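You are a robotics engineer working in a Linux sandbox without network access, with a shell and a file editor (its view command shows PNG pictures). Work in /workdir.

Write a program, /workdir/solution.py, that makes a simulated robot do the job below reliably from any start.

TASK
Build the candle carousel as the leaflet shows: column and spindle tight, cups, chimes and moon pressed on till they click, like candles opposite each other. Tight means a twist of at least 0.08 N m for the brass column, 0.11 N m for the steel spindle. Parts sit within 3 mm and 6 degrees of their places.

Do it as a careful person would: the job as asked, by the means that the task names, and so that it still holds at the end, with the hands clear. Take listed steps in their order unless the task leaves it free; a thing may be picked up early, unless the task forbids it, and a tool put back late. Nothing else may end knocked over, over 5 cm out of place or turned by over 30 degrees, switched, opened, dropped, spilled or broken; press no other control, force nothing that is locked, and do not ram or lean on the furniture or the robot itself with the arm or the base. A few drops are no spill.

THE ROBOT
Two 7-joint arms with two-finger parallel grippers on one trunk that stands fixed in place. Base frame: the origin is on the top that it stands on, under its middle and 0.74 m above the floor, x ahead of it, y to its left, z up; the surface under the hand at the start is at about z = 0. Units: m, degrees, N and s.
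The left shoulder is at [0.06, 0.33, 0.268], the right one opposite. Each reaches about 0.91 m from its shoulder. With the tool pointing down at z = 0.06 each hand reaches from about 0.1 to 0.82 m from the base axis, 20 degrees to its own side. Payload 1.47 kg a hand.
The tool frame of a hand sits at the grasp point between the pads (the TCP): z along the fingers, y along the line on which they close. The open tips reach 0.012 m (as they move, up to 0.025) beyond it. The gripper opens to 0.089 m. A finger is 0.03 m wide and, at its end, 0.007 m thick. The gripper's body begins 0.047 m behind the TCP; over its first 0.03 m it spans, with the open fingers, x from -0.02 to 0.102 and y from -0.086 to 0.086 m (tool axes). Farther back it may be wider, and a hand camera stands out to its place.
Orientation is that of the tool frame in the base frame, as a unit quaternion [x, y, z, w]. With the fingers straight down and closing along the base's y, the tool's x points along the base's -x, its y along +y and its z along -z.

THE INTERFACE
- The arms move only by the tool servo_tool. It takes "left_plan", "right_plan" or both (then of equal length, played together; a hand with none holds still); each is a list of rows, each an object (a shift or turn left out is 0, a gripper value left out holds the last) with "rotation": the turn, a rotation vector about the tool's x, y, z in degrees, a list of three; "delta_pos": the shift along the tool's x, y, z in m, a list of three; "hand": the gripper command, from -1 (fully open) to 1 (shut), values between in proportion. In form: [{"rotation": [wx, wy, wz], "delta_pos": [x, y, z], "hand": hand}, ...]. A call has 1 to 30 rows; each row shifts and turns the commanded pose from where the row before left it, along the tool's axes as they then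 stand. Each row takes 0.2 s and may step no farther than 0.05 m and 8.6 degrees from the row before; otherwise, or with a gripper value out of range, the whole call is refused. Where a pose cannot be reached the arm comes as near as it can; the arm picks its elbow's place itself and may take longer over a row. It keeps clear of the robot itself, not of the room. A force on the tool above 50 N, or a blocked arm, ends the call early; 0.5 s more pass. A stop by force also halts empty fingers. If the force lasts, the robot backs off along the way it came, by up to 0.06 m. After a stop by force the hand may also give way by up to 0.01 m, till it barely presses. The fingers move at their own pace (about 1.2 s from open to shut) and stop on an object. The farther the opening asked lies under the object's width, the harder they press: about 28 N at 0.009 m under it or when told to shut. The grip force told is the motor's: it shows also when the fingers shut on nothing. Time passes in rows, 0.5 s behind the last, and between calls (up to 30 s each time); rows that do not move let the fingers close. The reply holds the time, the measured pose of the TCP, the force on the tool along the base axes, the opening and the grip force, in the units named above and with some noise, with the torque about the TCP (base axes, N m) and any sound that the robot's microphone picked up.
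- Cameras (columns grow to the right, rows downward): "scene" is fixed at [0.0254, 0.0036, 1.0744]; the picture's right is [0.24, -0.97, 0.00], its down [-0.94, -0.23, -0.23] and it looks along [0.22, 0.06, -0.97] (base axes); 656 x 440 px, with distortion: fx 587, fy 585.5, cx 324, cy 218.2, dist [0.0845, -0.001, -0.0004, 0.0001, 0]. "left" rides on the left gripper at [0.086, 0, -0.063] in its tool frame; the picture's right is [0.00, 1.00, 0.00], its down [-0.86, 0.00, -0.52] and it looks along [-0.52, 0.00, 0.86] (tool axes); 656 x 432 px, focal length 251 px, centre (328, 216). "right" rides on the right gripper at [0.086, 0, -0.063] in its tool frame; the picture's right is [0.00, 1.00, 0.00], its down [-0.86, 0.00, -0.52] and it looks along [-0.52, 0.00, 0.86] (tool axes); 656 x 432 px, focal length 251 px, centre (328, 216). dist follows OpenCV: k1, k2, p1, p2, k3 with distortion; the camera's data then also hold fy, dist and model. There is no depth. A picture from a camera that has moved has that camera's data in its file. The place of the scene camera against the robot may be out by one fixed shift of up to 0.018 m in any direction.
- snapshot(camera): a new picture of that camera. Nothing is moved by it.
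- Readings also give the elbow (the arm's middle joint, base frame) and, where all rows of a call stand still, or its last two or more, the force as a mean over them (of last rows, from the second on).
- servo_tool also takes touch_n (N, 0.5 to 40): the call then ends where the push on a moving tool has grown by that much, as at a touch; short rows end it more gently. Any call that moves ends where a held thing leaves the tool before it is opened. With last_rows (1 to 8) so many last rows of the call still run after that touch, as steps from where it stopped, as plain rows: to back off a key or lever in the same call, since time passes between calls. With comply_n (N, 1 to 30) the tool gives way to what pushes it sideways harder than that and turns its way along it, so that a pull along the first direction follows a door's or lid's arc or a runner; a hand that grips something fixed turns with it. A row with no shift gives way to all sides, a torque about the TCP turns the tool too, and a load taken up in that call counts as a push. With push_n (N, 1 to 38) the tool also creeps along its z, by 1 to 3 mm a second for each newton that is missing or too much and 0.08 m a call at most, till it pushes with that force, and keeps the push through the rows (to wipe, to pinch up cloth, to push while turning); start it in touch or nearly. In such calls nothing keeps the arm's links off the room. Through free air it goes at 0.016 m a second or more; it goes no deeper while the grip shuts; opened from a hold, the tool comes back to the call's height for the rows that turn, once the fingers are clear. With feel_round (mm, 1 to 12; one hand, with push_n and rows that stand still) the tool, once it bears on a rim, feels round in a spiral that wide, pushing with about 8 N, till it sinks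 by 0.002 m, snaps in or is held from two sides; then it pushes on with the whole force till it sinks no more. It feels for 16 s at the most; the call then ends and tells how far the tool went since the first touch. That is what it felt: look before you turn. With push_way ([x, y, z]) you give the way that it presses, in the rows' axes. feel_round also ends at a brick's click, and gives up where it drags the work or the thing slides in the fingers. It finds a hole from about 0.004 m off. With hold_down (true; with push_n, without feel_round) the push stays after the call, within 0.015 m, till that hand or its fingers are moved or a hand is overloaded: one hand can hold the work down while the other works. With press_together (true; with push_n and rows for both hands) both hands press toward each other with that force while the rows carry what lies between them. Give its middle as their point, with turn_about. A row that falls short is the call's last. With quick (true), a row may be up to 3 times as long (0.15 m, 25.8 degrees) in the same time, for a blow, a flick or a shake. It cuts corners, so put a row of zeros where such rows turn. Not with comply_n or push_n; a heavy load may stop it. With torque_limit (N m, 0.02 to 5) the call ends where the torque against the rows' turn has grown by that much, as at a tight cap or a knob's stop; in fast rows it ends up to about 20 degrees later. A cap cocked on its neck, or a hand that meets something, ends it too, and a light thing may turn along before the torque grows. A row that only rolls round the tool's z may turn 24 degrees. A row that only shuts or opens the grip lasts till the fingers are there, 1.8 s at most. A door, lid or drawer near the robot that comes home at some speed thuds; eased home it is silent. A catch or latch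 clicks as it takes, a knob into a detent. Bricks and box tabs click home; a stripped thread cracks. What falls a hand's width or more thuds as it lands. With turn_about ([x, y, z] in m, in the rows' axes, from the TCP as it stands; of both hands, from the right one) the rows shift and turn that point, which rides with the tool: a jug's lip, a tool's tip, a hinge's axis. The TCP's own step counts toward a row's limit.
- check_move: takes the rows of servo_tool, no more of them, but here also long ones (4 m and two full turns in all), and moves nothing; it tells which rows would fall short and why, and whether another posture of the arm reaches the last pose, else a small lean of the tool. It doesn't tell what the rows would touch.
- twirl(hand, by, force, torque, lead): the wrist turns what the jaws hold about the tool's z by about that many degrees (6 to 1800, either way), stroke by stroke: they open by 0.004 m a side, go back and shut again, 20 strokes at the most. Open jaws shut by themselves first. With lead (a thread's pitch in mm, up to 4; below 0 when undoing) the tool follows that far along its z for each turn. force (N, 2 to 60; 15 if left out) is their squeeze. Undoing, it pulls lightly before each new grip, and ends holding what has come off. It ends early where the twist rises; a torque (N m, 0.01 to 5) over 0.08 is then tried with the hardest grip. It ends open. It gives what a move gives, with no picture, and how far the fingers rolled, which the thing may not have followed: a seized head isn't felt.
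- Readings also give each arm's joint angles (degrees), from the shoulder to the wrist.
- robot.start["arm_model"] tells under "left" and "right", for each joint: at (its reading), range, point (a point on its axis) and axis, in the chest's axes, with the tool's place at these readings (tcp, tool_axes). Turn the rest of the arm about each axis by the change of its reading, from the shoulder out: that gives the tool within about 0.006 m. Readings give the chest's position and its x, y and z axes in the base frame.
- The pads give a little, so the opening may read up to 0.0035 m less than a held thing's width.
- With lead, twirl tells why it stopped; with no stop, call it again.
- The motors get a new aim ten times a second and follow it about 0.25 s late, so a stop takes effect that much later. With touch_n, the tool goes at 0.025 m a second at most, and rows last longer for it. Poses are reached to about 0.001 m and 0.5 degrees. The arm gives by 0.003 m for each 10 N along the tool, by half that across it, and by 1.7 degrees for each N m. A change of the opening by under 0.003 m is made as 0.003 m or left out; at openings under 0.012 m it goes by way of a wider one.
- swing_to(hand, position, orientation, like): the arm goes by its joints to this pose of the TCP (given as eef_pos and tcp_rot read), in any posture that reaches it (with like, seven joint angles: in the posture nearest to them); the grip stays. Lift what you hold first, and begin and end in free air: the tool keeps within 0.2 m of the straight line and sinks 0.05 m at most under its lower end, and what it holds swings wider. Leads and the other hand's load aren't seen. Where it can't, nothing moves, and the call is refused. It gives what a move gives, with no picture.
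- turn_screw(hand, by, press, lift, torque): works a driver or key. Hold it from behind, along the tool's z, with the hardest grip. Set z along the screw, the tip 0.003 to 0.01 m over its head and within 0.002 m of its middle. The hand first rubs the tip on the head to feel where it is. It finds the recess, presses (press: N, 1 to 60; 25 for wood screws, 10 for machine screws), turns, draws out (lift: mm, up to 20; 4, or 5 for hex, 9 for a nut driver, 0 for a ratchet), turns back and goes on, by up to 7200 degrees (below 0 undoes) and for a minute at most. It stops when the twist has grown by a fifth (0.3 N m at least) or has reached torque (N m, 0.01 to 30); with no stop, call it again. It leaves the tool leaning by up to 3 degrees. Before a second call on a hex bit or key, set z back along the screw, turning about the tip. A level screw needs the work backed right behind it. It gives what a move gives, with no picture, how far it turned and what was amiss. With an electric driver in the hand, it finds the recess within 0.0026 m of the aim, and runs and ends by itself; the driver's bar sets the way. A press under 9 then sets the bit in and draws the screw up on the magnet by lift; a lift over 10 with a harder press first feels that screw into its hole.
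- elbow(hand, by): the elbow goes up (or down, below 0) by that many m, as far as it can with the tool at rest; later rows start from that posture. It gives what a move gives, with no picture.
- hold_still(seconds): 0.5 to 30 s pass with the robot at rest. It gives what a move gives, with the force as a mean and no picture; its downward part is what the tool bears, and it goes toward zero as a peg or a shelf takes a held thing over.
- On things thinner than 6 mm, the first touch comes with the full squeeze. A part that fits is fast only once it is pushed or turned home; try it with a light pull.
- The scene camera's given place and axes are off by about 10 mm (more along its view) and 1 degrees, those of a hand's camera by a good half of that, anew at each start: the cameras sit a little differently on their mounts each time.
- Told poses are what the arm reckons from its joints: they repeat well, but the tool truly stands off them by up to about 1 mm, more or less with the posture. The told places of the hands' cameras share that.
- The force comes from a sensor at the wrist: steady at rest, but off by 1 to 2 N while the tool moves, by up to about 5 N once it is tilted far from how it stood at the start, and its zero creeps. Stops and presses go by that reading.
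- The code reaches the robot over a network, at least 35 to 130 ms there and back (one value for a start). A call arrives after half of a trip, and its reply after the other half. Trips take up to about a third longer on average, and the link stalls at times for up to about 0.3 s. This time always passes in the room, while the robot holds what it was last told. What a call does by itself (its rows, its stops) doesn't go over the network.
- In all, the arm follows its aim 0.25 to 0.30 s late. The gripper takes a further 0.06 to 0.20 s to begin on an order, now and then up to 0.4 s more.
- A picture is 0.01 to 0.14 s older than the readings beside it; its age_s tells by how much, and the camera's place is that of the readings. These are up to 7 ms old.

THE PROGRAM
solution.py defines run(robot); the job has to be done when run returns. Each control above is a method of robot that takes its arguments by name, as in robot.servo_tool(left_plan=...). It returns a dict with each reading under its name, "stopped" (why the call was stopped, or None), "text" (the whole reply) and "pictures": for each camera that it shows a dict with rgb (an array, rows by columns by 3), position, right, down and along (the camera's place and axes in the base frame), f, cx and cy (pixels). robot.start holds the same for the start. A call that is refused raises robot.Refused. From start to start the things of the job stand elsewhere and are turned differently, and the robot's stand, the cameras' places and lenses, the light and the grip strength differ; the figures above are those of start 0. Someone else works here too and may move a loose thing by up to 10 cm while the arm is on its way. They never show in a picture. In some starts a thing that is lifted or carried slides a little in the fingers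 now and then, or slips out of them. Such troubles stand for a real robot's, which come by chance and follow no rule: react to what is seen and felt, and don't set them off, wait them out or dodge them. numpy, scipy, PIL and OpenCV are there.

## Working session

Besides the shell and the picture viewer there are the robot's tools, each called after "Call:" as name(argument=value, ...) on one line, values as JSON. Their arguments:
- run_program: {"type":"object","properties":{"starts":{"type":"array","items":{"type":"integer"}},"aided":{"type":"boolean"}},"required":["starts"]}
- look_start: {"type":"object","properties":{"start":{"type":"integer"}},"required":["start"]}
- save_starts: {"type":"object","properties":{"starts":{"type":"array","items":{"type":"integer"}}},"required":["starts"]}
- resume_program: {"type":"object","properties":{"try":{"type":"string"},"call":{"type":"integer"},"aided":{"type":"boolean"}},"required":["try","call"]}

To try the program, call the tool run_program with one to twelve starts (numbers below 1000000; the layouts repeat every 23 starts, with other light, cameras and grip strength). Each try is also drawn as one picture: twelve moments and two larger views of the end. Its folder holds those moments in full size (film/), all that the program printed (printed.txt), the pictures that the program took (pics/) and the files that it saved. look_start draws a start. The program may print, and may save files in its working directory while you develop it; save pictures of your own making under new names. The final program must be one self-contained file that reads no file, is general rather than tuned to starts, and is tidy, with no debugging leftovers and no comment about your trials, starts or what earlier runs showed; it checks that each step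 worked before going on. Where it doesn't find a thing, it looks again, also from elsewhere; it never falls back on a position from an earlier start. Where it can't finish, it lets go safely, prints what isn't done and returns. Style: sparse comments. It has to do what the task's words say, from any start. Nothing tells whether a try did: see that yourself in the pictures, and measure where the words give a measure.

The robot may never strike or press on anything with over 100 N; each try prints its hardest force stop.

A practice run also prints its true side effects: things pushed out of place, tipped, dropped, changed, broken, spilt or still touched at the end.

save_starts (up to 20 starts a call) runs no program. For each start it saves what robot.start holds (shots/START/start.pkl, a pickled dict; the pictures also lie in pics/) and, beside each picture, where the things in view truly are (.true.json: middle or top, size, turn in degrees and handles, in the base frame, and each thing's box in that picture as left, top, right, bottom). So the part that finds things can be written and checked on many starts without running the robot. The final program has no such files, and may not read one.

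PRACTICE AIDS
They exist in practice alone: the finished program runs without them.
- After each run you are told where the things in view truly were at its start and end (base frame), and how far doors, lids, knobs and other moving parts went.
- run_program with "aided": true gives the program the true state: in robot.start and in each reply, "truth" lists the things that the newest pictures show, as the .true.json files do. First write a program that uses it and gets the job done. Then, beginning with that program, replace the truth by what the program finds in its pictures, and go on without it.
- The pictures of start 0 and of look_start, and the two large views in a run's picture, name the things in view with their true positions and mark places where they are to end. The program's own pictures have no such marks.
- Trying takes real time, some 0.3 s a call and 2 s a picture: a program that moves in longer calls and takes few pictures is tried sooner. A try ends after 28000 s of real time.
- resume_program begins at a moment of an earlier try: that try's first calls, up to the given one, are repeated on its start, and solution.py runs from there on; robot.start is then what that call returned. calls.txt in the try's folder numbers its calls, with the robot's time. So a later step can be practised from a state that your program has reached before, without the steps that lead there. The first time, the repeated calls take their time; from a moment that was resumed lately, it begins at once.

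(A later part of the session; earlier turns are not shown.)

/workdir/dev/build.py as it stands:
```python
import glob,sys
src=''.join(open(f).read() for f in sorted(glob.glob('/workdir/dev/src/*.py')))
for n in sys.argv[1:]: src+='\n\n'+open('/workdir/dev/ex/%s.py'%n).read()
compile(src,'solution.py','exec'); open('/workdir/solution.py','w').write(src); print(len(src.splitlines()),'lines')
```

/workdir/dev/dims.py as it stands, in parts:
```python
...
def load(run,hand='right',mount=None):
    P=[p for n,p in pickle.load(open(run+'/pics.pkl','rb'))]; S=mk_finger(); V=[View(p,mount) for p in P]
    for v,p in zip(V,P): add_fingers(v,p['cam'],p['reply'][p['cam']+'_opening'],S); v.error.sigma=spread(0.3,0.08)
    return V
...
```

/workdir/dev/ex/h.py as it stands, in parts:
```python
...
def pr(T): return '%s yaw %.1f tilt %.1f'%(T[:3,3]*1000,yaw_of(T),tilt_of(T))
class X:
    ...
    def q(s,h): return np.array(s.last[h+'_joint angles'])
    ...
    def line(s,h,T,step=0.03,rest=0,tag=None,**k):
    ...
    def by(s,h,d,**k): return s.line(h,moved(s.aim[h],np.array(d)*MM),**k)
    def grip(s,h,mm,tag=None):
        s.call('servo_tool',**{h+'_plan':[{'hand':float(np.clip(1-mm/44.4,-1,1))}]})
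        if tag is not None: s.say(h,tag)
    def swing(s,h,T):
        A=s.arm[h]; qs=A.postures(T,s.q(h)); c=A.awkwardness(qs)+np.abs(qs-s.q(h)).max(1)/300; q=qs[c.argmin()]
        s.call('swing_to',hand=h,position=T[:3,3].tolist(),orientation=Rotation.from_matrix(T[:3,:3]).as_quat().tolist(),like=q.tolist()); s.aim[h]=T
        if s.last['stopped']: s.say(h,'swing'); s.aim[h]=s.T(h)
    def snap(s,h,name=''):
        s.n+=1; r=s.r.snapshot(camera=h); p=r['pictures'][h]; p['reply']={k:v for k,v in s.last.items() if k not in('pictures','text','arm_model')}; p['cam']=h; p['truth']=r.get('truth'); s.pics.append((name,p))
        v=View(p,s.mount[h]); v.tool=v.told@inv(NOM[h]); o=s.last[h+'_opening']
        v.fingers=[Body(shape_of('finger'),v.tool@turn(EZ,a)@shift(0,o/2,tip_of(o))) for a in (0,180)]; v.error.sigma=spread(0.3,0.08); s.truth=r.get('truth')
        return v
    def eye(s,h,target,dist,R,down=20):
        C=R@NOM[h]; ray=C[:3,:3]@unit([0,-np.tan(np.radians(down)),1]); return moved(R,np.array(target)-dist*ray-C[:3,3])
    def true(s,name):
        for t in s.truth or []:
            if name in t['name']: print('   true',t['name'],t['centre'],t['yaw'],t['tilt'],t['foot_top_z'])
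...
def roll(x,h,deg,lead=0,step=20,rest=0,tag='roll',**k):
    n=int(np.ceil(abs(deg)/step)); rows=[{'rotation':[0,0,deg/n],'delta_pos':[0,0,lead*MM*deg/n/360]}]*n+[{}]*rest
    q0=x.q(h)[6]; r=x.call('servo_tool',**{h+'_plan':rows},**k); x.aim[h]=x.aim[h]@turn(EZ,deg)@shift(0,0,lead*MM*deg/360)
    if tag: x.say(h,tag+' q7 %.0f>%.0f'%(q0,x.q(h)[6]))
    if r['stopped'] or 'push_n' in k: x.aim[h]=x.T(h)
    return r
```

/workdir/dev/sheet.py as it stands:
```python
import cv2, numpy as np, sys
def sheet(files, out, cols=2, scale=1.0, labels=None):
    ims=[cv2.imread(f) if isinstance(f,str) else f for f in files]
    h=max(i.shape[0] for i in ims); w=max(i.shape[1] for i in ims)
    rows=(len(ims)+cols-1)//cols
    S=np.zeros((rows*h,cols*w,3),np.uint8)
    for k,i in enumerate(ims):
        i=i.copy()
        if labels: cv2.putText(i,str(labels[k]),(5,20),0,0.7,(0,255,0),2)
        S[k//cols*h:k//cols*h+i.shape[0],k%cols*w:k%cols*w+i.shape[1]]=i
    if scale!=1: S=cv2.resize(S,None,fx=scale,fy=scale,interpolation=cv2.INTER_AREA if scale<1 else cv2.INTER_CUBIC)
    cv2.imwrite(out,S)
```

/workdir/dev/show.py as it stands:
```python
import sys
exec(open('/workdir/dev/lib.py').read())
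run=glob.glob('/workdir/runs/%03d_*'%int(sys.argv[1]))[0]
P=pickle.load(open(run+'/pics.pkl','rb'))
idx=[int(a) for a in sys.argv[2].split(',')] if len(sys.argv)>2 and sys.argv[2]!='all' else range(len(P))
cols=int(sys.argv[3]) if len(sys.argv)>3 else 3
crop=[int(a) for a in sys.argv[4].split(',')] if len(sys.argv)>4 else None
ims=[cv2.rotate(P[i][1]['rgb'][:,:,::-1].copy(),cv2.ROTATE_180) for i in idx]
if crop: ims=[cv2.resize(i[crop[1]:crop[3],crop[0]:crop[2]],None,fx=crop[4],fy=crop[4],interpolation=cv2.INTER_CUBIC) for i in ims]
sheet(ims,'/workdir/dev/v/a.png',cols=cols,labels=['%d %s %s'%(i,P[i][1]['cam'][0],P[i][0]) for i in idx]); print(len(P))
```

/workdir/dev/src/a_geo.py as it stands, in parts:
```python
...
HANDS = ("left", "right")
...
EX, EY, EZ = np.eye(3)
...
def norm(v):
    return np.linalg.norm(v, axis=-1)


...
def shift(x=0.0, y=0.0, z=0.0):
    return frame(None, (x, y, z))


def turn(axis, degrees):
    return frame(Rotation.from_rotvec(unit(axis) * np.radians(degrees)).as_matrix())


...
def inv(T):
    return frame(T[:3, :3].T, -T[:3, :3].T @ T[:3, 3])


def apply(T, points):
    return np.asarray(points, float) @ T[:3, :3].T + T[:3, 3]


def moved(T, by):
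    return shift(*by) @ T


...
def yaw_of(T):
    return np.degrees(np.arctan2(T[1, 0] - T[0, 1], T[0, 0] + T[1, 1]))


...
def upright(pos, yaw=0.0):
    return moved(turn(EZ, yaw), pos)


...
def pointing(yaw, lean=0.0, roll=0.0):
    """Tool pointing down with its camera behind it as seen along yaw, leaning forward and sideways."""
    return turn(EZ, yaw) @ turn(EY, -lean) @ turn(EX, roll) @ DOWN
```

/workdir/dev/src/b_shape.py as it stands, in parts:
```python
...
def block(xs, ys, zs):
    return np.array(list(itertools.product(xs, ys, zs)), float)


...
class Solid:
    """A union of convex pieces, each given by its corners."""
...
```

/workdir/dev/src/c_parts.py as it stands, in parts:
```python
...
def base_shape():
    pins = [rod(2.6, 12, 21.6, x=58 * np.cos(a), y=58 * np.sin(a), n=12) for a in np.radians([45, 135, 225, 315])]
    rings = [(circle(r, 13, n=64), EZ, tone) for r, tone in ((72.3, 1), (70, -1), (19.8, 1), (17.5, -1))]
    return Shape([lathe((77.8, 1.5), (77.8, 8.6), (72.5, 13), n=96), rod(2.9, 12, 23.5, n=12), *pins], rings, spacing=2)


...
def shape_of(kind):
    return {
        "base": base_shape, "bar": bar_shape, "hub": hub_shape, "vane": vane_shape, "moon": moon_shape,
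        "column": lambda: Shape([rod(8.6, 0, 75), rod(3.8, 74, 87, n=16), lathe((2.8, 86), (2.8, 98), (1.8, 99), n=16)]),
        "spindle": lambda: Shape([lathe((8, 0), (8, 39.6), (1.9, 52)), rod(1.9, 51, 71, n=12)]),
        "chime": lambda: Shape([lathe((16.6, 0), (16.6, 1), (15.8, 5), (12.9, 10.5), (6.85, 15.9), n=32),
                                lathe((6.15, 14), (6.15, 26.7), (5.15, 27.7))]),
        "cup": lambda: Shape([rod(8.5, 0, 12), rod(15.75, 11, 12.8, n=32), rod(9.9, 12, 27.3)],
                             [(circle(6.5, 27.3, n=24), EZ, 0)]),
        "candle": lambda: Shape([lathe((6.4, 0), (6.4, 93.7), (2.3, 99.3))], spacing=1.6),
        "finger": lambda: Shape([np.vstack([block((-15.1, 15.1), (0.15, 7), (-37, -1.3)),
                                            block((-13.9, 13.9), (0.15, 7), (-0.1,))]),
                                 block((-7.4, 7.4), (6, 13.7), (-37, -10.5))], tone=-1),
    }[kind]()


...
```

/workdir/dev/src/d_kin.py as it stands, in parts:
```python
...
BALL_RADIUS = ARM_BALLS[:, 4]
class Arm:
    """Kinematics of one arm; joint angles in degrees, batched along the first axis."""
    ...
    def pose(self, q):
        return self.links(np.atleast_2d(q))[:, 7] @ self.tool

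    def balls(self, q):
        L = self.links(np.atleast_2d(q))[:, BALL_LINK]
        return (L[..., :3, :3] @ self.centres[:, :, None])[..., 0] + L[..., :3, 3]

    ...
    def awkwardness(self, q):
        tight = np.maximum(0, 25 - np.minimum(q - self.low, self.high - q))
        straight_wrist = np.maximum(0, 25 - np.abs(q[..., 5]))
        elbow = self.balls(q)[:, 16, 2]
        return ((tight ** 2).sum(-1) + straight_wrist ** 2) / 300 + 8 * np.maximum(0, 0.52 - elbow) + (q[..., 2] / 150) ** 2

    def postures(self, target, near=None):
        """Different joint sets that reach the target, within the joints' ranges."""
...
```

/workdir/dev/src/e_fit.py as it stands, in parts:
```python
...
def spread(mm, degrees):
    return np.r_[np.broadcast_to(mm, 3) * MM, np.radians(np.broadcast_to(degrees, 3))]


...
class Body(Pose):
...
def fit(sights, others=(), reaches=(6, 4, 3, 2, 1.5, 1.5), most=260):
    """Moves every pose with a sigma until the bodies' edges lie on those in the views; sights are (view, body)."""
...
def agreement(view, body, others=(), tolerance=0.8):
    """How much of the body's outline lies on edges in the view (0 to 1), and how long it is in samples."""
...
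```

Call:
resume_program(try="008_start0", call=39, aided=true)

```text
start 0: the program ran to its end; ended at 109 s after 31 calls; force stops 0; side effects: cc post is still touched; picture: runs/009_start0/film.png
truly, at the start (base frame, m): carousel base middle [0.259, 0.071, 0.013], turned -34.0 degrees; purple spell candle middle [0.205, 0.416, 0.054], turned -90.0 degrees; white spell candle middle [0.275, 0.416, 0.054], turned -90.0 degrees; purple spell candle middle [0.345, 0.416, 0.054], turned -90.0 degrees; white spell candle middle [0.415, 0.416, 0.054], turned -90.0 degrees; bell bar middle [0.172, -0.118, 0.028], turned 103.0 degrees; rotor hub middle [0.359, -0.094, 0.035], turned -27.0 degrees; rotor vane middle [0.071, -0.189, 0.01], turned -135.0 degrees; rotor vane middle [0.252, -0.273, 0.02], turned -90.0 degrees; rotor vane middle [0.31, -0.273, 0.02], turned -90.0 degrees; rotor vane middle [0.368, -0.273, 0.02], turned -90.0 degrees; rotor vane middle [0.468, -0.306, 0.01], turned -113.0 degrees; candle cup middle [0.205, 0.341, 0.032], turned -90.0 degrees; candle cup middle [0.275, 0.341, 0.032], turned -90.0 degrees; candle cup middle [0.345, 0.341, 0.032], turned -90.0 degrees; candle cup middle [0.415, 0.341, 0.032], turned -90.0 degrees
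truly, at the end (base frame, m): carousel base middle [0.259, 0.071, 0.013], turned -34.0 degrees; purple spell candle middle [0.345, 0.416, 0.054], turned -90.0 degrees; white spell candle middle [0.415, 0.416, 0.054], turned -90.0 degrees; bell bar middle [0.172, -0.118, 0.028], turned 103.0 degrees; rotor hub middle [0.359, -0.094, 0.035], turned -27.0 degrees; rotor vane middle [0.071, -0.189, 0.01], turned -135.0 degrees; rotor vane middle [0.252, -0.273, 0.02], turned -90.0 degrees; rotor vane middle [0.31, -0.273, 0.02], turned -90.0 degrees; rotor vane middle [0.468, -0.306, 0.01], turned -113.0 degrees; candle cup middle [0.345, 0.341, 0.032], turned -90.0 degrees; candle cup middle [0.415, 0.341, 0.032], turned -90.0 degrees; brass column middle [0.259, 0.071, 0.064], turned -135.0 degrees; steel spindle middle [0.27, 0.261, 0.044], turned -90.0 degrees; copper chime middle [0.265, -0.119, 0.032], turned -90.0 degrees; copper chime middle [0.29, -0.179, 0.032], turned -90.0 degrees; moon finial middle [0.341, -0.161, 0.024], turned -3.0 degrees
 73.9 153.1  50.3  52.3 135. ]
#4 t53 shut l [258.8  70.7  87.6] d [ 0.  -0.1  0. ] F [0.3 0.4 0.1] M [-10.  40.  10.] o 17.7 g 29 
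#5 t56 roll q7 148>19 l [258.5  70.9  87.2] d [-0.3   0.1   0.02] F [-0.9  2.8  1.7] M [-60.   0.  10.] o 17.7 g 28 
#6 t60 roll q7 19>-120 l [259.2  70.8  86.9] d [0.4  0.   0.13] F [-2.3  3.8  4.6] M [-60.   0.  10.] o 17.7 g 28 
   true carousel base [0.259, 0.071, 0.013] -34.0 0 [0.0, 0.025]
   true brass column [0.259, 0.071, 0.067] -90.0 0 [0.017, 0.116]
#10 t66 shut l [258.9  70.5  85.7] d [ 0.1  -0.3  -1.07] F [-0.7 -0.3  0.1] M [ 0. 40. 10.] o 18.0 g 28 
#11 t69 roll q7 125>-7 l [258.6  71.1  85.3] d [-0.2   0.3  -1.05] F [-1.   2.4  2. ] M [-30.  60.  10.] o 17.7 g 28 
#12 t72 roll q7 -7>-148 l [259.4  70.7  85.1] d [ 0.6  -0.1  -0.83] F [-1.3  2.1  3. ] M [-20.  60.  10.] o 17.7 g 27 
   true carousel base [0.259, 0.071, 0.013] -34.0 0 [0.0, 0.025]
   true brass column [0.259, 0.071, 0.066] -31.0 0 [0.016, 0.115]
#16 t79 shut l [259.1  70.5  84.9] d [ 0.3  -0.3  -1.03] F [0.6 0.1 0. ] M [-60.  70.   0.] o 18.0 g 28 
#17 t82 roll q7 127>-6 l [258.8  71.1  84.4] d [-0.    0.31 -1.12] F [-2.1  3.7  4.4] M [-60. -50.  10.] o 18.0 g 27 
#18 t85 roll q7 -6>-149 l [259.4  70.8  83.9] d [ 0.6   0.01 -1.2 ] F [-1.4  1.   3.7] M [ 0. 40. 10.] o 18.0 g 27 
   true carousel base [0.259, 0.071, 0.013] -34.0 0 [0.0, 0.025]
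   true brass column [0.259, 0.071, 0.065] 29.0 0 [0.016, 0.115]
#22 t92 shut l [259.1  70.1  83. ] d [ 0.3  -0.69 -2.1 ] F [-0.2  0.2  0.2] M [-50. -10.  10.] o 18.0 g 28 
#23 t94 roll q7 130>-6 l [258.5  71.3  82.4] d [-0.3   0.51 -2.28] F [-3.5  2.2  2.8] M [-110.  230.    0.] o 18.0 g 28 
#24 t97 roll q7 -6>-149 l [259.6  70.7  82.1] d [ 0.8  -0.09 -2.17] F [-1.   1.7  2.7] M [-40.  30. -10.] o 18.0 g 27 
   true carousel base [0.259, 0.071, 0.013] -34.0 0 [0.0, 0.025]
   true brass column [0.259, 0.071, 0.064] 88.0 0 [0.015, 0.114]
#28 t103 shut l [259.2  70.4  81.5] d [ 0.4  -0.39 -2.77] F [-1.5  0.2  0.4] M [-30.  30.   0.] o 17.7 g 28 
#29 t107 roll q7 130>-6 l [258.5  71.3  81. ] d [-0.3   0.51 -2.85] F [-0.9  2.5  1.2] M [70.  0.  0.] o 17.7 g 28 
#30 t108 roll q7 -6>-78 l [259.4  71.1  80.6] d [ 0.6   0.31 -2.83] F [-1.  -0.2 -0.1] M [ 30. -40. -70.] o 17.7 g 28 stopped in row 6 (left hand): the torque grew by the amount asked; the commanded pose is now the measured one
   true carousel base [0.259, 0.071, 0.013] -34.0 0 [0.0, 0.025]
   true brass column [0.259, 0.071, 0.064] -135.0 0 [0.014, 0.113]
```

```bash
cd /workdir && tail -3 runs/009_start0/calls.txt; cat > dev/ex/e1.py <<'E'
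def main(x):
    L,R='left','right'
    for i in range(16):
        r=roll(x,L,3,step=3,rest=2); 
        x.truth=r.get('truth')
        if i%2: x.snap(R,'tw'); x.true('base'); x.true('column')
    x.grip(L,28,'open'); x.snap(R,'tw'); x.true('base'); x.true('column')
E
python3 dev/build.py h e1
```

```text
68 106.8 s servo_tool
69 108.5 s servo_tool
70 108.5 s snapshot
624 lines
```

Call:
resume_program(try="009_start0", call=69, aided=true)

```text
start 0: the program ran to its end; ended at 130 s after 26 calls; force stops 0; side effects: none; picture: runs/010_start0/film.png
truly, at the start (base frame, m): carousel base middle [0.259, 0.071, 0.013], turned -34.0 degrees; purple spell candle middle [0.205, 0.416, 0.054], turned -90.0 degrees; white spell candle middle [0.275, 0.416, 0.054], turned -90.0 degrees; purple spell candle middle [0.345, 0.416, 0.054], turned -90.0 degrees; white spell candle middle [0.415, 0.416, 0.054], turned -90.0 degrees; bell bar middle [0.172, -0.118, 0.028], turned 103.0 degrees; rotor hub middle [0.359, -0.094, 0.035], turned -27.0 degrees; rotor vane middle [0.071, -0.189, 0.01], turned -135.0 degrees; rotor vane middle [0.252, -0.273, 0.02], turned -90.0 degrees; rotor vane middle [0.31, -0.273, 0.02], turned -90.0 degrees; rotor vane middle [0.368, -0.273, 0.02], turned -90.0 degrees; rotor vane middle [0.468, -0.306, 0.01], turned -113.0 degrees; candle cup middle [0.205, 0.341, 0.032], turned -90.0 degrees; candle cup middle [0.275, 0.341, 0.032], turned -90.0 degrees; candle cup middle [0.345, 0.341, 0.032], turned -90.0 degrees; candle cup middle [0.415, 0.341, 0.032], turned -90.0 degrees
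truly, at the end (base frame, m): carousel base middle [0.259, 0.071, 0.013], turned -34.0 degrees; white spell candle middle [0.275, 0.416, 0.054], turned -90.0 degrees; purple spell candle middle [0.345, 0.416, 0.054], turned -90.0 degrees; white spell candle middle [0.415, 0.416, 0.054], turned -90.0 degrees; bell bar middle [0.172, -0.118, 0.028], turned 103.0 degrees; rotor hub middle [0.359, -0.094, 0.035], turned -27.0 degrees; rotor vane middle [0.071, -0.189, 0.01], turned -135.0 degrees; rotor vane middle [0.252, -0.273, 0.02], turned -90.0 degrees; rotor vane middle [0.31, -0.273, 0.02], turned -90.0 degrees; candle cup middle [0.275, 0.341, 0.032], turned -90.0 degrees; candle cup middle [0.345, 0.341, 0.032], turned -90.0 degrees; candle cup middle [0.415, 0.341, 0.032], turned -90.0 degrees; brass column middle [0.259, 0.071, 0.064], turned -150.0 degrees; steel spindle middle [0.27, 0.261, 0.044], turned -90.0 degrees; copper chime middle [0.265, -0.119, 0.032], turned -90.0 degrees; copper chime middle [0.29, -0.179, 0.032], turned -90.0 degrees
5]
   true brass column [0.259, 0.071, 0.064] -147.0 0 [0.014, 0.113]
#7 t115 roll q7 -89>-92 l [259.1  71.1  80.6] d [ 0.  -0.1  0. ] F [-0.5 -0.2  0.1] M [  0. -60. 120.] o 17.7 g 28 
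#8 t116 roll q7 -92>-95 l [259.2  71.2  80.6] d [0.1 0.  0. ] F [0.3 0.  0.2] M [-30.  20. 220.] o 17.7 g 28 
   true carousel base [0.259, 0.071, 0.013] -34.0 0 [0.0, 0.025]
   true brass column [0.259, 0.071, 0.064] -151.0 0 [0.014, 0.113]
#10 t117 roll q7 -95>-97 l [258.9  70.9  80.6] d [-0.2 -0.3  0. ] F [-1.4 -1.1  0.4] M [-60.  30. 210.] o 18.0 g 27 
#11 t119 roll q7 -97>-100 l [259.3  71.2  80.6] d [0.2 0.  0. ] F [-0.2  0.1  0. ] M [-60. -40. 210.] o 18.0 g 27 
   true carousel base [0.259, 0.071, 0.013] -34.0 0 [0.0, 0.025]
   true brass column [0.259, 0.071, 0.064] -151.0 0 [0.014, 0.113]
#13 t120 roll q7 -100>-104 l [259.   71.   80.6] d [-0.1 -0.2  0. ] F [-1.3 -0.6  0.4] M [-70.  20. 140.] o 18.0 g 28 
#14 t121 roll q7 -104>-106 l [259.4  71.1  80.6] d [ 0.3 -0.1  0. ] F [1.2 1.2 0. ] M [-80. -40. 130.] o 18.0 g 28 
   true carousel base [0.259, 0.071, 0.013] -34.0 0 [0.0, 0.025]
   true brass column [0.259, 0.071, 0.064] -150.0 0 [0.014, 0.113]
#16 t122 roll q7 -106>-109 l [259.   71.   80.6] d [-0.1 -0.2  0. ] F [-1.2 -0.5 -0.1] M [-60.  40.  80.] o 18.0 g 27 
#17 t124 roll q7 -109>-112 l [259.4  71.1  80.6] d [ 0.3 -0.1  0. ] F [0.1 0.1 0.3] M [-50.  10. 140.] o 17.7 g 28 
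   true carousel base [0.259, 0.071, 0.013] -34.0 0 [0.0, 0.025]
   true brass column [0.259, 0.071, 0.064] -151.0 0 [0.014, 0.113]
#19 t125 roll q7 -112>-115 l [259.5  71.1  80.6] d [ 0.4 -0.1  0. ] F [ 0.1 -0.2  0. ] M [-20.   0. 170.] o 17.7 g 28 
#20 t126 roll q7 -115>-118 l [260.1  71.   81. ] d [ 1.  -0.2  0.4] F [ 1.8  0.4 -0.3] M [ 10.  20. 220.] o 17.7 g 28 
   true carousel base [0.259, 0.071, 0.013] -34.0 0 [0.0, 0.025]
   true brass column [0.259, 0.071, 0.064] -151.0 0 [0.014, 0.113]
#22 t128 roll q7 -118>-121 l [260.   70.9  81. ] d [ 0.9 -0.3  0.4] F [3.  0.5 0. ] M [ 10.  10. 200.] o 18.0 g 27 
#23 t129 roll q7 -121>-124 l [259.6  70.8  81. ] d [ 0.5 -0.4  0.4] F [-1.1 -0.6  0.1] M [-10.  20. 160.] o 18.0 g 28 
   true carousel base [0.259, 0.071, 0.013] -34.0 0 [0.0, 0.025]
   true brass column [0.259, 0.071, 0.064] -151.0 0 [0.014, 0.113]
#25 t130 open l [259.7  70.8  80.9] d [ 0.6 -0.4  0.3] F [ 0.2  0.1 -0.1] M [-20.  30. -10.] o 28.1 g 0 
   true carousel base [0.259, 0.071, 0.013] -34.0 0 [0.0, 0.025]
   true brass column [0.259, 0.071, 0.064] -150.0 0 [0.014, 0.113]
```

```bash
cd /workdir && head -12 runs/010_start0/printed.txt; tail -2 runs/010_start0/calls.txt
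sed -i 's/pins = \[rod(2.6, 12, 21.6,/pins = [rod(2.6, 13, 22.6,/; s/circle(r, 13, n=64)/circle(r, 14, n=64)/; s/lathe((77.8, 1.5), (77.8, 8.6), (72.5, 13), n=96), rod(2.9, 12, 23.5, n=12)/lathe((77.8, 2.5), (77.8, 9.6), (72.5, 14), n=96), rod(2.9, 13, 24.6, n=12)/; s/rod(8.6, 0, 75)/rod(8.9, 0, 75)/' dev/src/c_parts.py
cat >> dev/ex/h.py <<'E'
ROUND=spread((3,3,2),(2,2,0.01)); ANY=spread((3,3,2),(2,2,6))
BOARDS=[Body(Solid([block((170,470),(225,465),(0,18))],20),np.eye(4)),Body(Solid([block((150,440),(-320,-92),(0,18))],20),np.eye(4))]
def locate(x,h,b,yaws,dist=0.15,lean=0,others=(),down=12):
    vs=[]
    for yaw in yaws:
        x.swing(h,x.eye(h,apply(b.T,b.shape.middle),dist,pointing(yaw,lean),down=down)); vs.append(x.snap(h,'find'))
    fit([(v,b) for v in vs],[*BOARDS,*others]); print('found',pr(b.T),['%.2f'%agreement(v,b,BOARDS)[0] for v in vs]); return vs
def take(x,h,b,G,opening,back=0.04,lift=0.1,shut=0):
    x.grip(h,opening); x.line(h,moved(G,(0,0,back))); x.line(h,G,step=0.012,rest=2,tag='at'); v=x.snap(h,'pre'); b.first=b.T.copy(); fit([(v,b)],BOARDS,reaches=(3,2,1.5))
    x.grip(h,shut,'shut'); v=x.snap(h,'shut'); g=inv(v.tool)@b.T
    x.by(h,(0,0,20),step=0.005); x.by(h,(0,0,lift*1000-20),rest=2,tag='lift'); v=x.snap(h,'held'); b.T=v.tool@g; b.first=b.T.copy(); fit([(v,b)],reaches=(4,3,2,1.5)); b.g=inv(v.tool)@b.T
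    print('grip',pr(g),'->',pr(b.g),'%.2f'%agreement(v,b)[0])
def hover(x,h,b,goal,host,up,others=(),other=None,swing=True):
    T=moved(goal,(0,0,up))@inv(b.g)
    if swing: x.swing(h,moved(T,(0,0,0.05)))
    x.line(h,T,step=0.015,rest=2); v=x.snap(h,'over'); vs=[v]+([x.snap(other,'over')] if other else [])
    b.T=v.tool@b.g; b.first=b.T.copy(); b.sigma=b.sigma/3; H0=host[0].T.copy()
    for o in host: o.first=o.T.copy()
    for w in vs: w.error.sigma=spread(0.5,0.1) if w is not v else None
    fit([(w,o) for w in vs for o in (b,*host)],others,reaches=(4,3,2,1.5,1.5)); b.sigma=b.sigma*3; b.g=inv(v.tool)@b.T
    goal=host[0].T@inv(H0)@goal; print('host',pr(host[0].T),'part-goal',(b.T[:3,3]-goal[:3,3])*1000,pr(inv(goal)@b.T),['%.2f'%agreement(v,o,[b,*host])[0] for o in (b,*host)])
    return goal@inv(b.g)
def press(x,h,T,up,over=0.004,touch=4,step=0.0015):
    x.line(h,moved(T,(0,0,up)),step=0.005,rest=2,tag='near'); x.line(h,moved(T,(0,0,-over)),step=step,touch_n=touch,tag='touch'); print('   left to go',(x.T(h)[:3,3]-T[:3,3])*1000)
BASE=upright((0.2594,0.0705,0.0),-33.8); FIX=spread((1,1,0.5),(0.2,0.2,0.5))
E
cat > dev/ex/e1.py <<'E'
def main(x):
    L,R='left','right'
    x.grip(L,50); x.by(L,(0,0,120)); x.swing(L,moved(pointing(-40),(0.27,0.261,0.2)))
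    col=Body(shape_of('column'),BASE@shift(0,0,0.014),spread((1,1,0.5),(0.2,0.2,0.01))); base=Body(shape_of('base'),BASE,FIX)
    bar=Body(shape_of('bar'),upright((0.1725,-0.118,0.018),103),ANY)
    locate(x,R,bar,(60,13),dist=0.16)
    take(x,R,bar,moved(pointing(yaw_of(bar.T)-0),bar.T[:3,3]+(0,0,0.0265)),34,lift=0.16)
    T=hover(x,R,bar,BASE@shift(0,0,0.089)@turn(EZ,90),[col,base],0.032)
    press(x,R,T,0.026); x.snap(R,'on')
    x.grip(R,26,'open'); x.by(R,(0,0,60)); v=x.snap(R,'done'); x.true('bar')
    sp=Body(shape_of('spindle'),upright((0.270,0.261,0.008)),ROUND)
    locate(x,L,sp,(-80,-20),dist=0.17)
    take(x,L,sp,moved(pointing(-40),sp.T[:3,3]+(0,0,0.040)),30,lift=0.18)
    x.by(R,(0,-100,60)); x.swing(R,x.eye(R,(0.259,0.07,0.12),0.3,pointing(100,60),down=25))
    bar.T=BASE@shift(0,0,0.089)@turn(EZ,90)
    T=hover(x,L,sp,BASE@shift(0,0,0.1025)@turn(EZ,yaw_of(sp.T)+33.8),[col,bar,base],0.02)
    press(x,L,T,0.013); x.snap(L,'on'); x.snap(R,'on'); x.true('spindle')
E
python3 dev/build.py h e1
```

```text
#1 t110 roll q7 -78>-80 l [259.1  71.2  80.6] d [0. 0. 0.] F [-0.4  0.   0. ] M [-30. -30. 100.] o 17.7 g 28 
#2 t111 roll q7 -80>-83 l [259.1  71.2  80.6] d [0. 0. 0.] F [-0.1  0.3  0.1] M [-60.  10.  90.] o 17.7 g 28 
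   true carousel base [0.259, 0.071, 0.013] -34.0 0 [0.0, 0.025]
   true brass column [0.259, 0.071, 0.064] -141.0 0 [0.014, 0.113]
#4 t112 roll q7 -83>-86 l [259.1  71.2  80.6] d [0. 0. 0.] F [ 0.2  0.1 -0.1] M [-50.  40. 120.] o 17.7 g 28 
#5 t114 roll q7 -86>-89 l [259.1  71.1  80.6] d [ 0.  -0.1  0. ] F [-0.4 -0.2 -0.2] M [  0. -60. 120.] o 17.7 g 28 
   true carousel base [0.259, 0.071, 0.013] -34.0 0 [0.0, 0.025]
   true brass column [0.259, 0.071, 0.064] -147.0 0 [0.014, 0.113]
#7 t115 roll q7 -89>-92 l [259.1  71.1  80.6] d [ 0.  -0.1  0. ] F [-0.5 -0.2  0.1] M [  0. -60. 120.] o 17.7 g 28 
#8 t116 roll q7 -92>-95 l [259.2  71.2  80.6] d [0.1 0.  0. ] F [0.3 0.  0.2] M [-30.  20. 220.] o 17.7 g 28 
   true carousel base [0.259, 0.071, 0.013] -34.0 0 [0.0, 0.025]
   true brass column [0.259, 0.071, 0.064] -151.0 0 [0.014, 0.113]
94 130.0 s servo_tool
95 130.1 s snapshot
659 lines
```

Call:
resume_program(try="010_start0", call=94, aided=true)

```text
start 0: the program crashed; ended at 168 s after 26 calls; force stops 0; side effects: none; picture: runs/011_start0/film.png
truly, at the start (base frame, m): carousel base middle [0.259, 0.071, 0.013], turned -34.0 degrees; purple spell candle middle [0.205, 0.416, 0.054], turned -90.0 degrees; white spell candle middle [0.275, 0.416, 0.054], turned -90.0 degrees; purple spell candle middle [0.345, 0.416, 0.054], turned -90.0 degrees; white spell candle middle [0.415, 0.416, 0.054], turned -90.0 degrees; bell bar middle [0.172, -0.118, 0.028], turned 103.0 degrees; rotor hub middle [0.359, -0.094, 0.035], turned -27.0 degrees; rotor vane middle [0.071, -0.189, 0.01], turned -135.0 degrees; rotor vane middle [0.252, -0.273, 0.02], turned -90.0 degrees; rotor vane middle [0.31, -0.273, 0.02], turned -90.0 degrees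; rotor vane middle [0.368, -0.273, 0.02], turned -90.0 degrees; rotor vane middle [0.468, -0.306, 0.01], turned -113.0 degrees; candle cup middle [0.205, 0.341, 0.032], turned -90.0 degrees; candle cup middle [0.275, 0.341, 0.032], turned -90.0 degrees; candle cup middle [0.345, 0.341, 0.032], turned -90.0 degrees; candle cup middle [0.415, 0.341, 0.032], turned -90.0 degrees
truly, at the end (base frame, m): carousel base middle [0.259, 0.071, 0.013], turned -34.0 degrees; purple spell candle middle [0.205, 0.416, 0.054], turned -90.0 degrees; white spell candle middle [0.275, 0.416, 0.054], turned -90.0 degrees; purple spell candle middle [0.345, 0.416, 0.054], turned -90.0 degrees; white spell candle middle [0.415, 0.416, 0.054], turned -90.0 degrees; bell bar middle [0.259, 0.071, 0.099], turned 56.0 degrees; rotor hub middle [0.359, -0.094, 0.035], turned -27.0 degrees; rotor vane middle [0.071, -0.189, 0.01], turned -135.0 degrees; rotor vane middle [0.252, -0.273, 0.02], turned -90.0 degrees; rotor vane middle [0.31, -0.273, 0.02], turned -90.0 degrees; candle cup middle [0.205, 0.341, 0.032], turned -90.0 degrees; candle cup middle [0.275, 0.341, 0.032], turned -90.0 degrees; candle cup middle [0.345, 0.341, 0.032], turned -90.0 degrees; candle cup middle [0.415, 0.341, 0.032], turned -90.0 degrees; brass column middle [0.259, 0.071, 0.064], turned -150.0 degrees; steel spindle middle [0.27, 0.261, 0.044], turned -90.0 degrees
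  0.] o 33.9 g 0 
#12 t154 shut r [ 172.4 -118.6   43.5] d [-0.21 -0.37 -0.99] F [-0.1 -0.2  0.4] M [ 50. -20.   0.] o 17.1 g 27 
#15 t158 lift r [ 172.2 -118.2  204.3] d [-0.41  0.03 -0.19] F [ 0.  -0.4 -1.1] M [50.  0. 10.] o 17.1 g 27 
grip [-0.16  0.15 25.31] yaw 23.4 tilt 179.3 -> [-0.22 -0.08 25.39] yaw 48.5 tilt 179.4 0.81
host [259.29  70.9   13.9 ] yaw -33.8 tilt 0.4 part-goal [ 0.3  -1.19 32.36] [-0.83 -1.16 32.35] yaw 0.2 tilt 0.3 ['0.76', '0.68', '0.86']
#20 t163 near r [257.9  71.5 140.2] d [-0.5   0.16  0.07] F [-0.2 -0.3 -0.8] M [ 30. -30.   0.] o 17.1 g 28 
#21 t166 touch r [258.5  71.1 127.3] d [ 0.1  -0.24 17.17] F [-0.4 -0.8  0.2] M [ 10. -30.  10.] o 17.1 g 28 stopped in row 11 (right hand): the force on the tool changed by as much as was asked; the commanded pose now lies on the row's line, as far along as the tool got
   left to go [ 0.1  -0.24 13.17]
#23 t167 open r [258.5  71.1 127.2] d [ 0.   0.  -0.1] F [-0.2 -0.2  0. ] M [ 20. -20.   0.] o 26.4 g 0 
   true bell bar [0.259, 0.071, 0.099] 56.0 0 [0.089, 0.108]
Traceback (most recent call last):
  File "solution.py", line 608, in run
    try: main(x)
         ~~~~^^^
  File "solution.py", line 654, in main
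    locate(x,L,sp,(-80,-20),dist=0.17)
    ~~~~~~^^^^^^^^^^^^^^^^^^^^^^^^^^^^
  File "solution.py", line 621, in locate
    x.swing(h,x.eye(h,apply(b.T,b.shape.middle),dist,pointing(yaw,lean),down=down)); vs.append(x.snap(h,'find'))
    ~~~~~~~^^^^^^^^^^^^^^^^^^^^^^^^^^^^^^^^^^^^^^^^^^^^^^^^^^^^^^^^^^^^^^^^^^^^^^^^
  File "solution.py", line 593, in swing
    s.call('swing_to',hand=h,position=T[:3,3].tolist(),orientation=Rotation.from_matrix(T[:3,:3]).as_quat().tolist(),like=q.tolist()); s.aim[h]=T
    ~~~~~~^^^^^^^^^^^^^^^^^^^^^^^^^^^^^^^^^^^^^^^^^^^^^^^^^^^^^^^^^^^^^^^^^^^^^^^^^^^^^^^^^^^^^^^^^^^^^^^^^^^^^^^^^^^^^^^^^^^^^^^^^^^
  File "solution.py", line 569, in call
    s.n+=1; r=getattr(s.r,name)(**k); s.last=r; s.log.append((s.n,name,k,{a:b for a,b in r.items() if a!='pictures'})); return r
              ~~~~~~~~~~~~~~~~~^^^^^
Refused: it found no way there; nothing moved
```

```bash
cd /workdir && tail -3 runs/011_start0/calls.txt; python3 - <<'E'
s=open('dev/ex/h.py').read()
s=s.replace("""    try: main(x)
""","""    try: main(x)
    except Exception as e:
        import traceback; print('ERR',repr(e),[(f.name,f.lineno) for f in traceback.extract_tb(e.__traceback__)][1:5])
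""")
open('dev/ex/h.py','w').write(s)
E
cat > dev/ex/e1.py <<'E'
def main(x):
    L,R='left','right'
    col=Body(shape_of('column'),BASE@shift(0,0,0.014),spread((1,1,0.5),(0.2,0.2,0.01))); base=Body(shape_of('base'),BASE,FIX)
    bar=Body(shape_of('bar'),BASE@shift(0,0,0.089)@turn(EZ,90),spread(0.5,(0.3,0.3,5)))
    x.by(R,(0,-100,60)); x.swing(R,x.eye(R,(0.259,0.07,0.12),0.33,pointing(100,60),down=25))
    sp=Body(shape_of('spindle'),upright((0.270,0.261,0.008)),ROUND)
    locate(x,L,sp,(-80,-20),dist=0.17)
    take(x,L,sp,moved(pointing(-40),sp.T[:3,3]+(0,0,0.040)),30,lift=0.18)
    T=hover(x,L,sp,upright(apply(BASE,(0,0,0.1025)),yaw_of(sp.T)),[col,bar,base],0.02)
    press(x,L,T,0.013); x.snap(L,'on'); x.snap(R,'on'); x.true('spindle')
    for i in range(8):
        q7=x.q(L)[6]
        x.grip(L,26); roll(x,L,max(-300,q7-150),step=24,tag=None); x.grip(L,0,'shut')
        r=roll(x,L,290,lead=0.6,step=24,rest=2,torque_limit=0.06)
        x.snap(R,'tw'); x.true('bar'); x.true('spindle')
        if r['stopped']: break
E
python3 dev/build.py h e1
```

```text
117 167.2 s servo_tool
118 168.2 s servo_tool
119 168.3 s snapshot
660 lines
```

Call:
resume_program(try="011_start0", call=118, aided=true)

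```text
start 0: the program ran to its end; ended at 188 s after 16 calls; force stops 0; side effects: cc spire is still touched; picture: runs/012_start0/film.png
truly, at the start (base frame, m): carousel base middle [0.259, 0.071, 0.013], turned -34.0 degrees; purple spell candle middle [0.205, 0.416, 0.054], turned -90.0 degrees; white spell candle middle [0.275, 0.416, 0.054], turned -90.0 degrees; purple spell candle middle [0.345, 0.416, 0.054], turned -90.0 degrees; white spell candle middle [0.415, 0.416, 0.054], turned -90.0 degrees; bell bar middle [0.172, -0.118, 0.028], turned 103.0 degrees; rotor hub middle [0.359, -0.094, 0.035], turned -27.0 degrees; rotor vane middle [0.071, -0.189, 0.01], turned -135.0 degrees; rotor vane middle [0.252, -0.273, 0.02], turned -90.0 degrees; rotor vane middle [0.31, -0.273, 0.02], turned -90.0 degrees; rotor vane middle [0.368, -0.273, 0.02], turned -90.0 degrees; rotor vane middle [0.468, -0.306, 0.01], turned -113.0 degrees; candle cup middle [0.205, 0.341, 0.032], turned -90.0 degrees; candle cup middle [0.275, 0.341, 0.032], turned -90.0 degrees; candle cup middle [0.345, 0.341, 0.032], turned -90.0 degrees; candle cup middle [0.415, 0.341, 0.032], turned -90.0 degrees
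truly, at the end (base frame, m): carousel base middle [0.259, 0.071, 0.013], turned -34.0 degrees; purple spell candle middle [0.205, 0.416, 0.054], turned -90.0 degrees; white spell candle middle [0.275, 0.416, 0.054], turned -90.0 degrees; purple spell candle middle [0.345, 0.416, 0.054], turned -90.0 degrees; white spell candle middle [0.415, 0.416, 0.054], turned -90.0 degrees; bell bar middle [0.259, 0.071, 0.099], turned 57.0 degrees; rotor hub middle [0.359, -0.094, 0.035], turned -27.0 degrees; rotor vane middle [0.071, -0.189, 0.01], turned -135.0 degrees; rotor vane middle [0.252, -0.273, 0.02], turned -90.0 degrees; rotor vane middle [0.31, -0.273, 0.02], turned -90.0 degrees; rotor vane middle [0.368, -0.273, 0.02], turned -90.0 degrees; rotor vane middle [0.468, -0.306, 0.01], turned -113.0 degrees; candle cup middle [0.205, 0.341, 0.032], turned -90.0 degrees; candle cup middle [0.275, 0.341, 0.032], turned -90.0 degrees; candle cup middle [0.345, 0.341, 0.032], turned -90.0 degrees; candle cup middle [0.415, 0.341, 0.032], turned -90.0 degrees
found [270.38 261.94   8.77] yaw -0.0 tilt 0.4 ['0.51', '0.53']
#9 t182 at l [270.4 262.5  48.8] d [0.02 0.56 0.03] F [ 0.   0.  -0.2] M [ 0. 10.  0.] o 29.9 g 0 
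#11 t184 shut l [270.4 262.2  48.8] d [0.02 0.26 0.03] F [-0.2 -0.4  0. ] M [-50.  30. -10.] o 15.9 g 28 
#14 t187 lift l [270.8 261.7 229.6] d [ 0.42 -0.24  0.83] F [ 0.2  0.1 -1. ] M [-20.  40. -10.] o 15.9 g 27 
grip [-1.97 -1.02 42.83] yaw 63.4 tilt 179.3 -> [-3.21 -0.14 43.94] yaw 42.1 tilt 178.2 0.77
ERR Refused('it found no way there; nothing moved') [('main', 653), ('hover', 632), ('swing', 593), ('call', 569)]
```

```bash
cd /workdir && python3 dev/show.py 12 all 5 228,20,428,290,2; python3 -c "
import pickle;l=pickle.load(open('runs/012_start0/log.pkl','rb'))
print(l[-1][3]['text'])"; tail -3 runs/012_start0/calls.txt
```

```text
5
time: 187.3
left_eef_pos: [0.2708, 0.2617, 0.2296]
left_tcp_rot: [0.342, 0.94, 0.001, 0.0]
left_contact_force: [0.2, 0.1, -1.0]
left_mean force: [-0.16, 0.3, -0.48]
left_moment: [-0.02, 0.04, -0.01]
left_opening: 0.0159
left_gripper_force: 27.3
left_joint angles: [86.0, -33.1, -45.9, 137.4, 155.1, -69.1, 14.6]
left_elbow: [0.0891, 0.4618, 0.5339]
right_eef_pos: [0.2944, -0.1318, 0.2974]
right_tcp_rot: [0.663, -0.557, -0.382, -0.322]
right_contact_force: [-0.2, -0.2, -0.1]
right_mean force: [-0.1, -0.03, -0.1]
right_moment: [0.01, -0.02, -0.04]
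right_opening: 0.0267
right_gripper_force: 0.0
right_joint angles: [-11.0, -38.5, 7.1, 153.5, 60.6, 91.2, 59.7]
right_elbow: [-0.0779, -0.2972, 0.53]
left joints allow a turn about the tool's z of: [230.0, -190.0]
chest position: [-0.0001, -0.0002, 0.2679]
chest axes: [[1.0, 0.0, 0.0], [0.0, 1.0, 0.0], [0.0, 0.0, 1.0]]
131 185.1 s servo_tool
132 187.3 s servo_tool
133 187.4 s snapshot
```

View /workdir/dev/v/a.png

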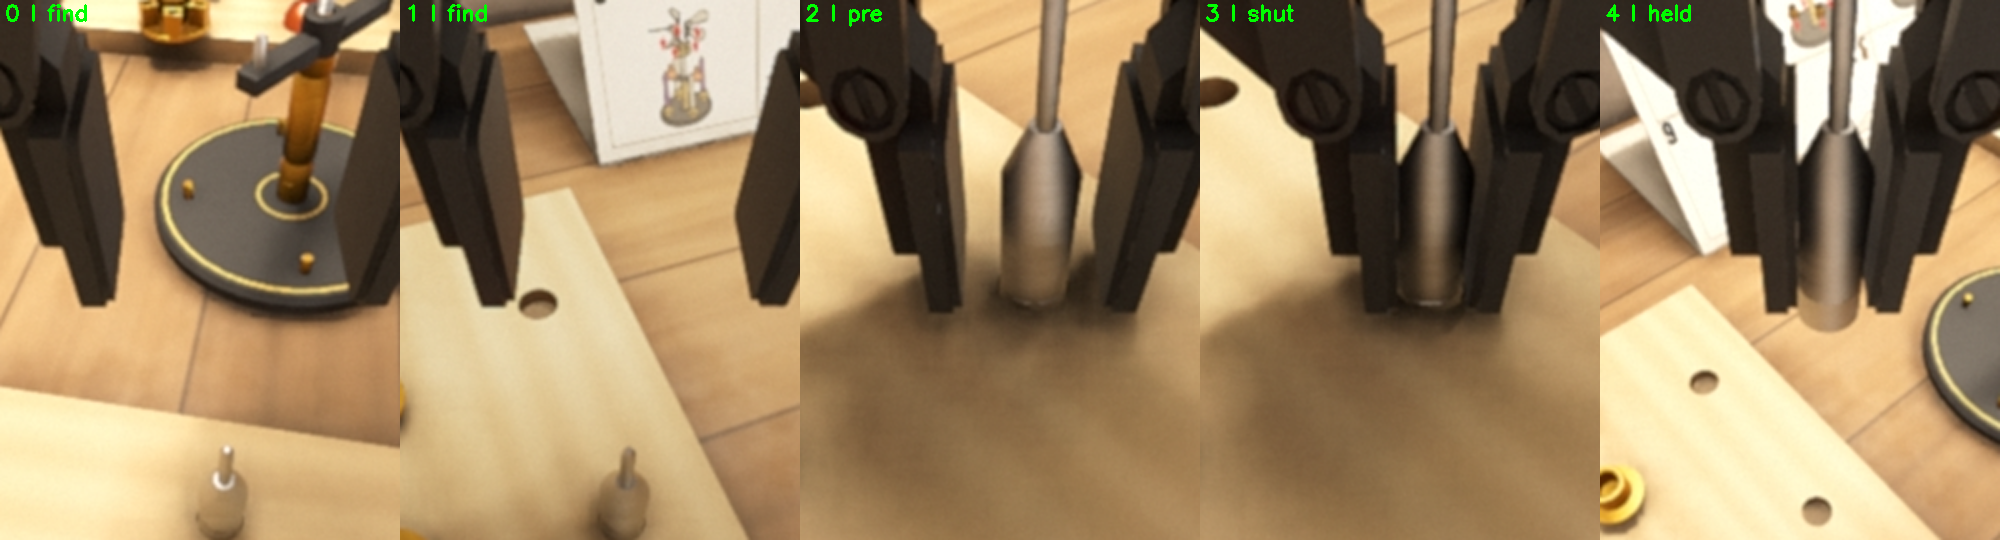

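```bash
cd /workdir && cat > /tmp/a.py <<'E'
exec(open('/workdir/dev/lib.py').read())
S0=pickle.load(open('/workdir/shots/0/start.pkl','rb'))
A={h:Arm(S0['arm_model'][h],shift(0,0,0.268)) for h in HANDS}
q0=np.array([86.0, -33.1, -45.9, 137.4, 155.1, -69.1, 14.6]); qr=np.array([-11.0, -38.5, 7.1, 153.5, 60.6, 91.2, 59.7])
T=moved(pointing(-40),(0.259,0.07,0.216)); a=A['left']
qs=a.postures(T,q0); c=a.awkwardness(qs)+np.abs(qs-q0).max(1)/300
for i in np.argsort(c)[:6]:
    q=qs[i]; path=q0+np.linspace(0,1,20)[:,None]*(q-q0); B=a.balls(path); Br=A['right'].balls(qr)[0]
    d=(norm(B[:,:,None]-Br)-BALL_RADIUS[:,None]-BALL_RADIUS).min()
    P=a.pose(path)[:,:3,3]
    print(q,c[i].round(2),d.round(3),P[:,2].min().round(3))
E
python3 /tmp/a.py
```

```text
[  91.55  -33.57  -34.38  144.17  -20.     65.9  -149.68] 0.64 0.233 0.216
[ 100.17  -37.3   -41.29  143.69  -25.51   68.2  -144.71] 0.68 0.232 0.216
[  80.19  -30.28  -24.7   144.58  -13.55   64.01 -155.43] 0.69 0.234 0.216
[  79.88  -30.21  -24.42  144.59  -13.38   63.97 -155.58] 0.7 0.234 0.216
[ 114.28  -46.76  -51.05  142.48  -35.97   74.67 -135.13] 0.97 0.231 0.216
[  65.59  -28.    -11.74  144.86   -6.16   62.79 -161.97] 1.07 0.237 0.216
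```

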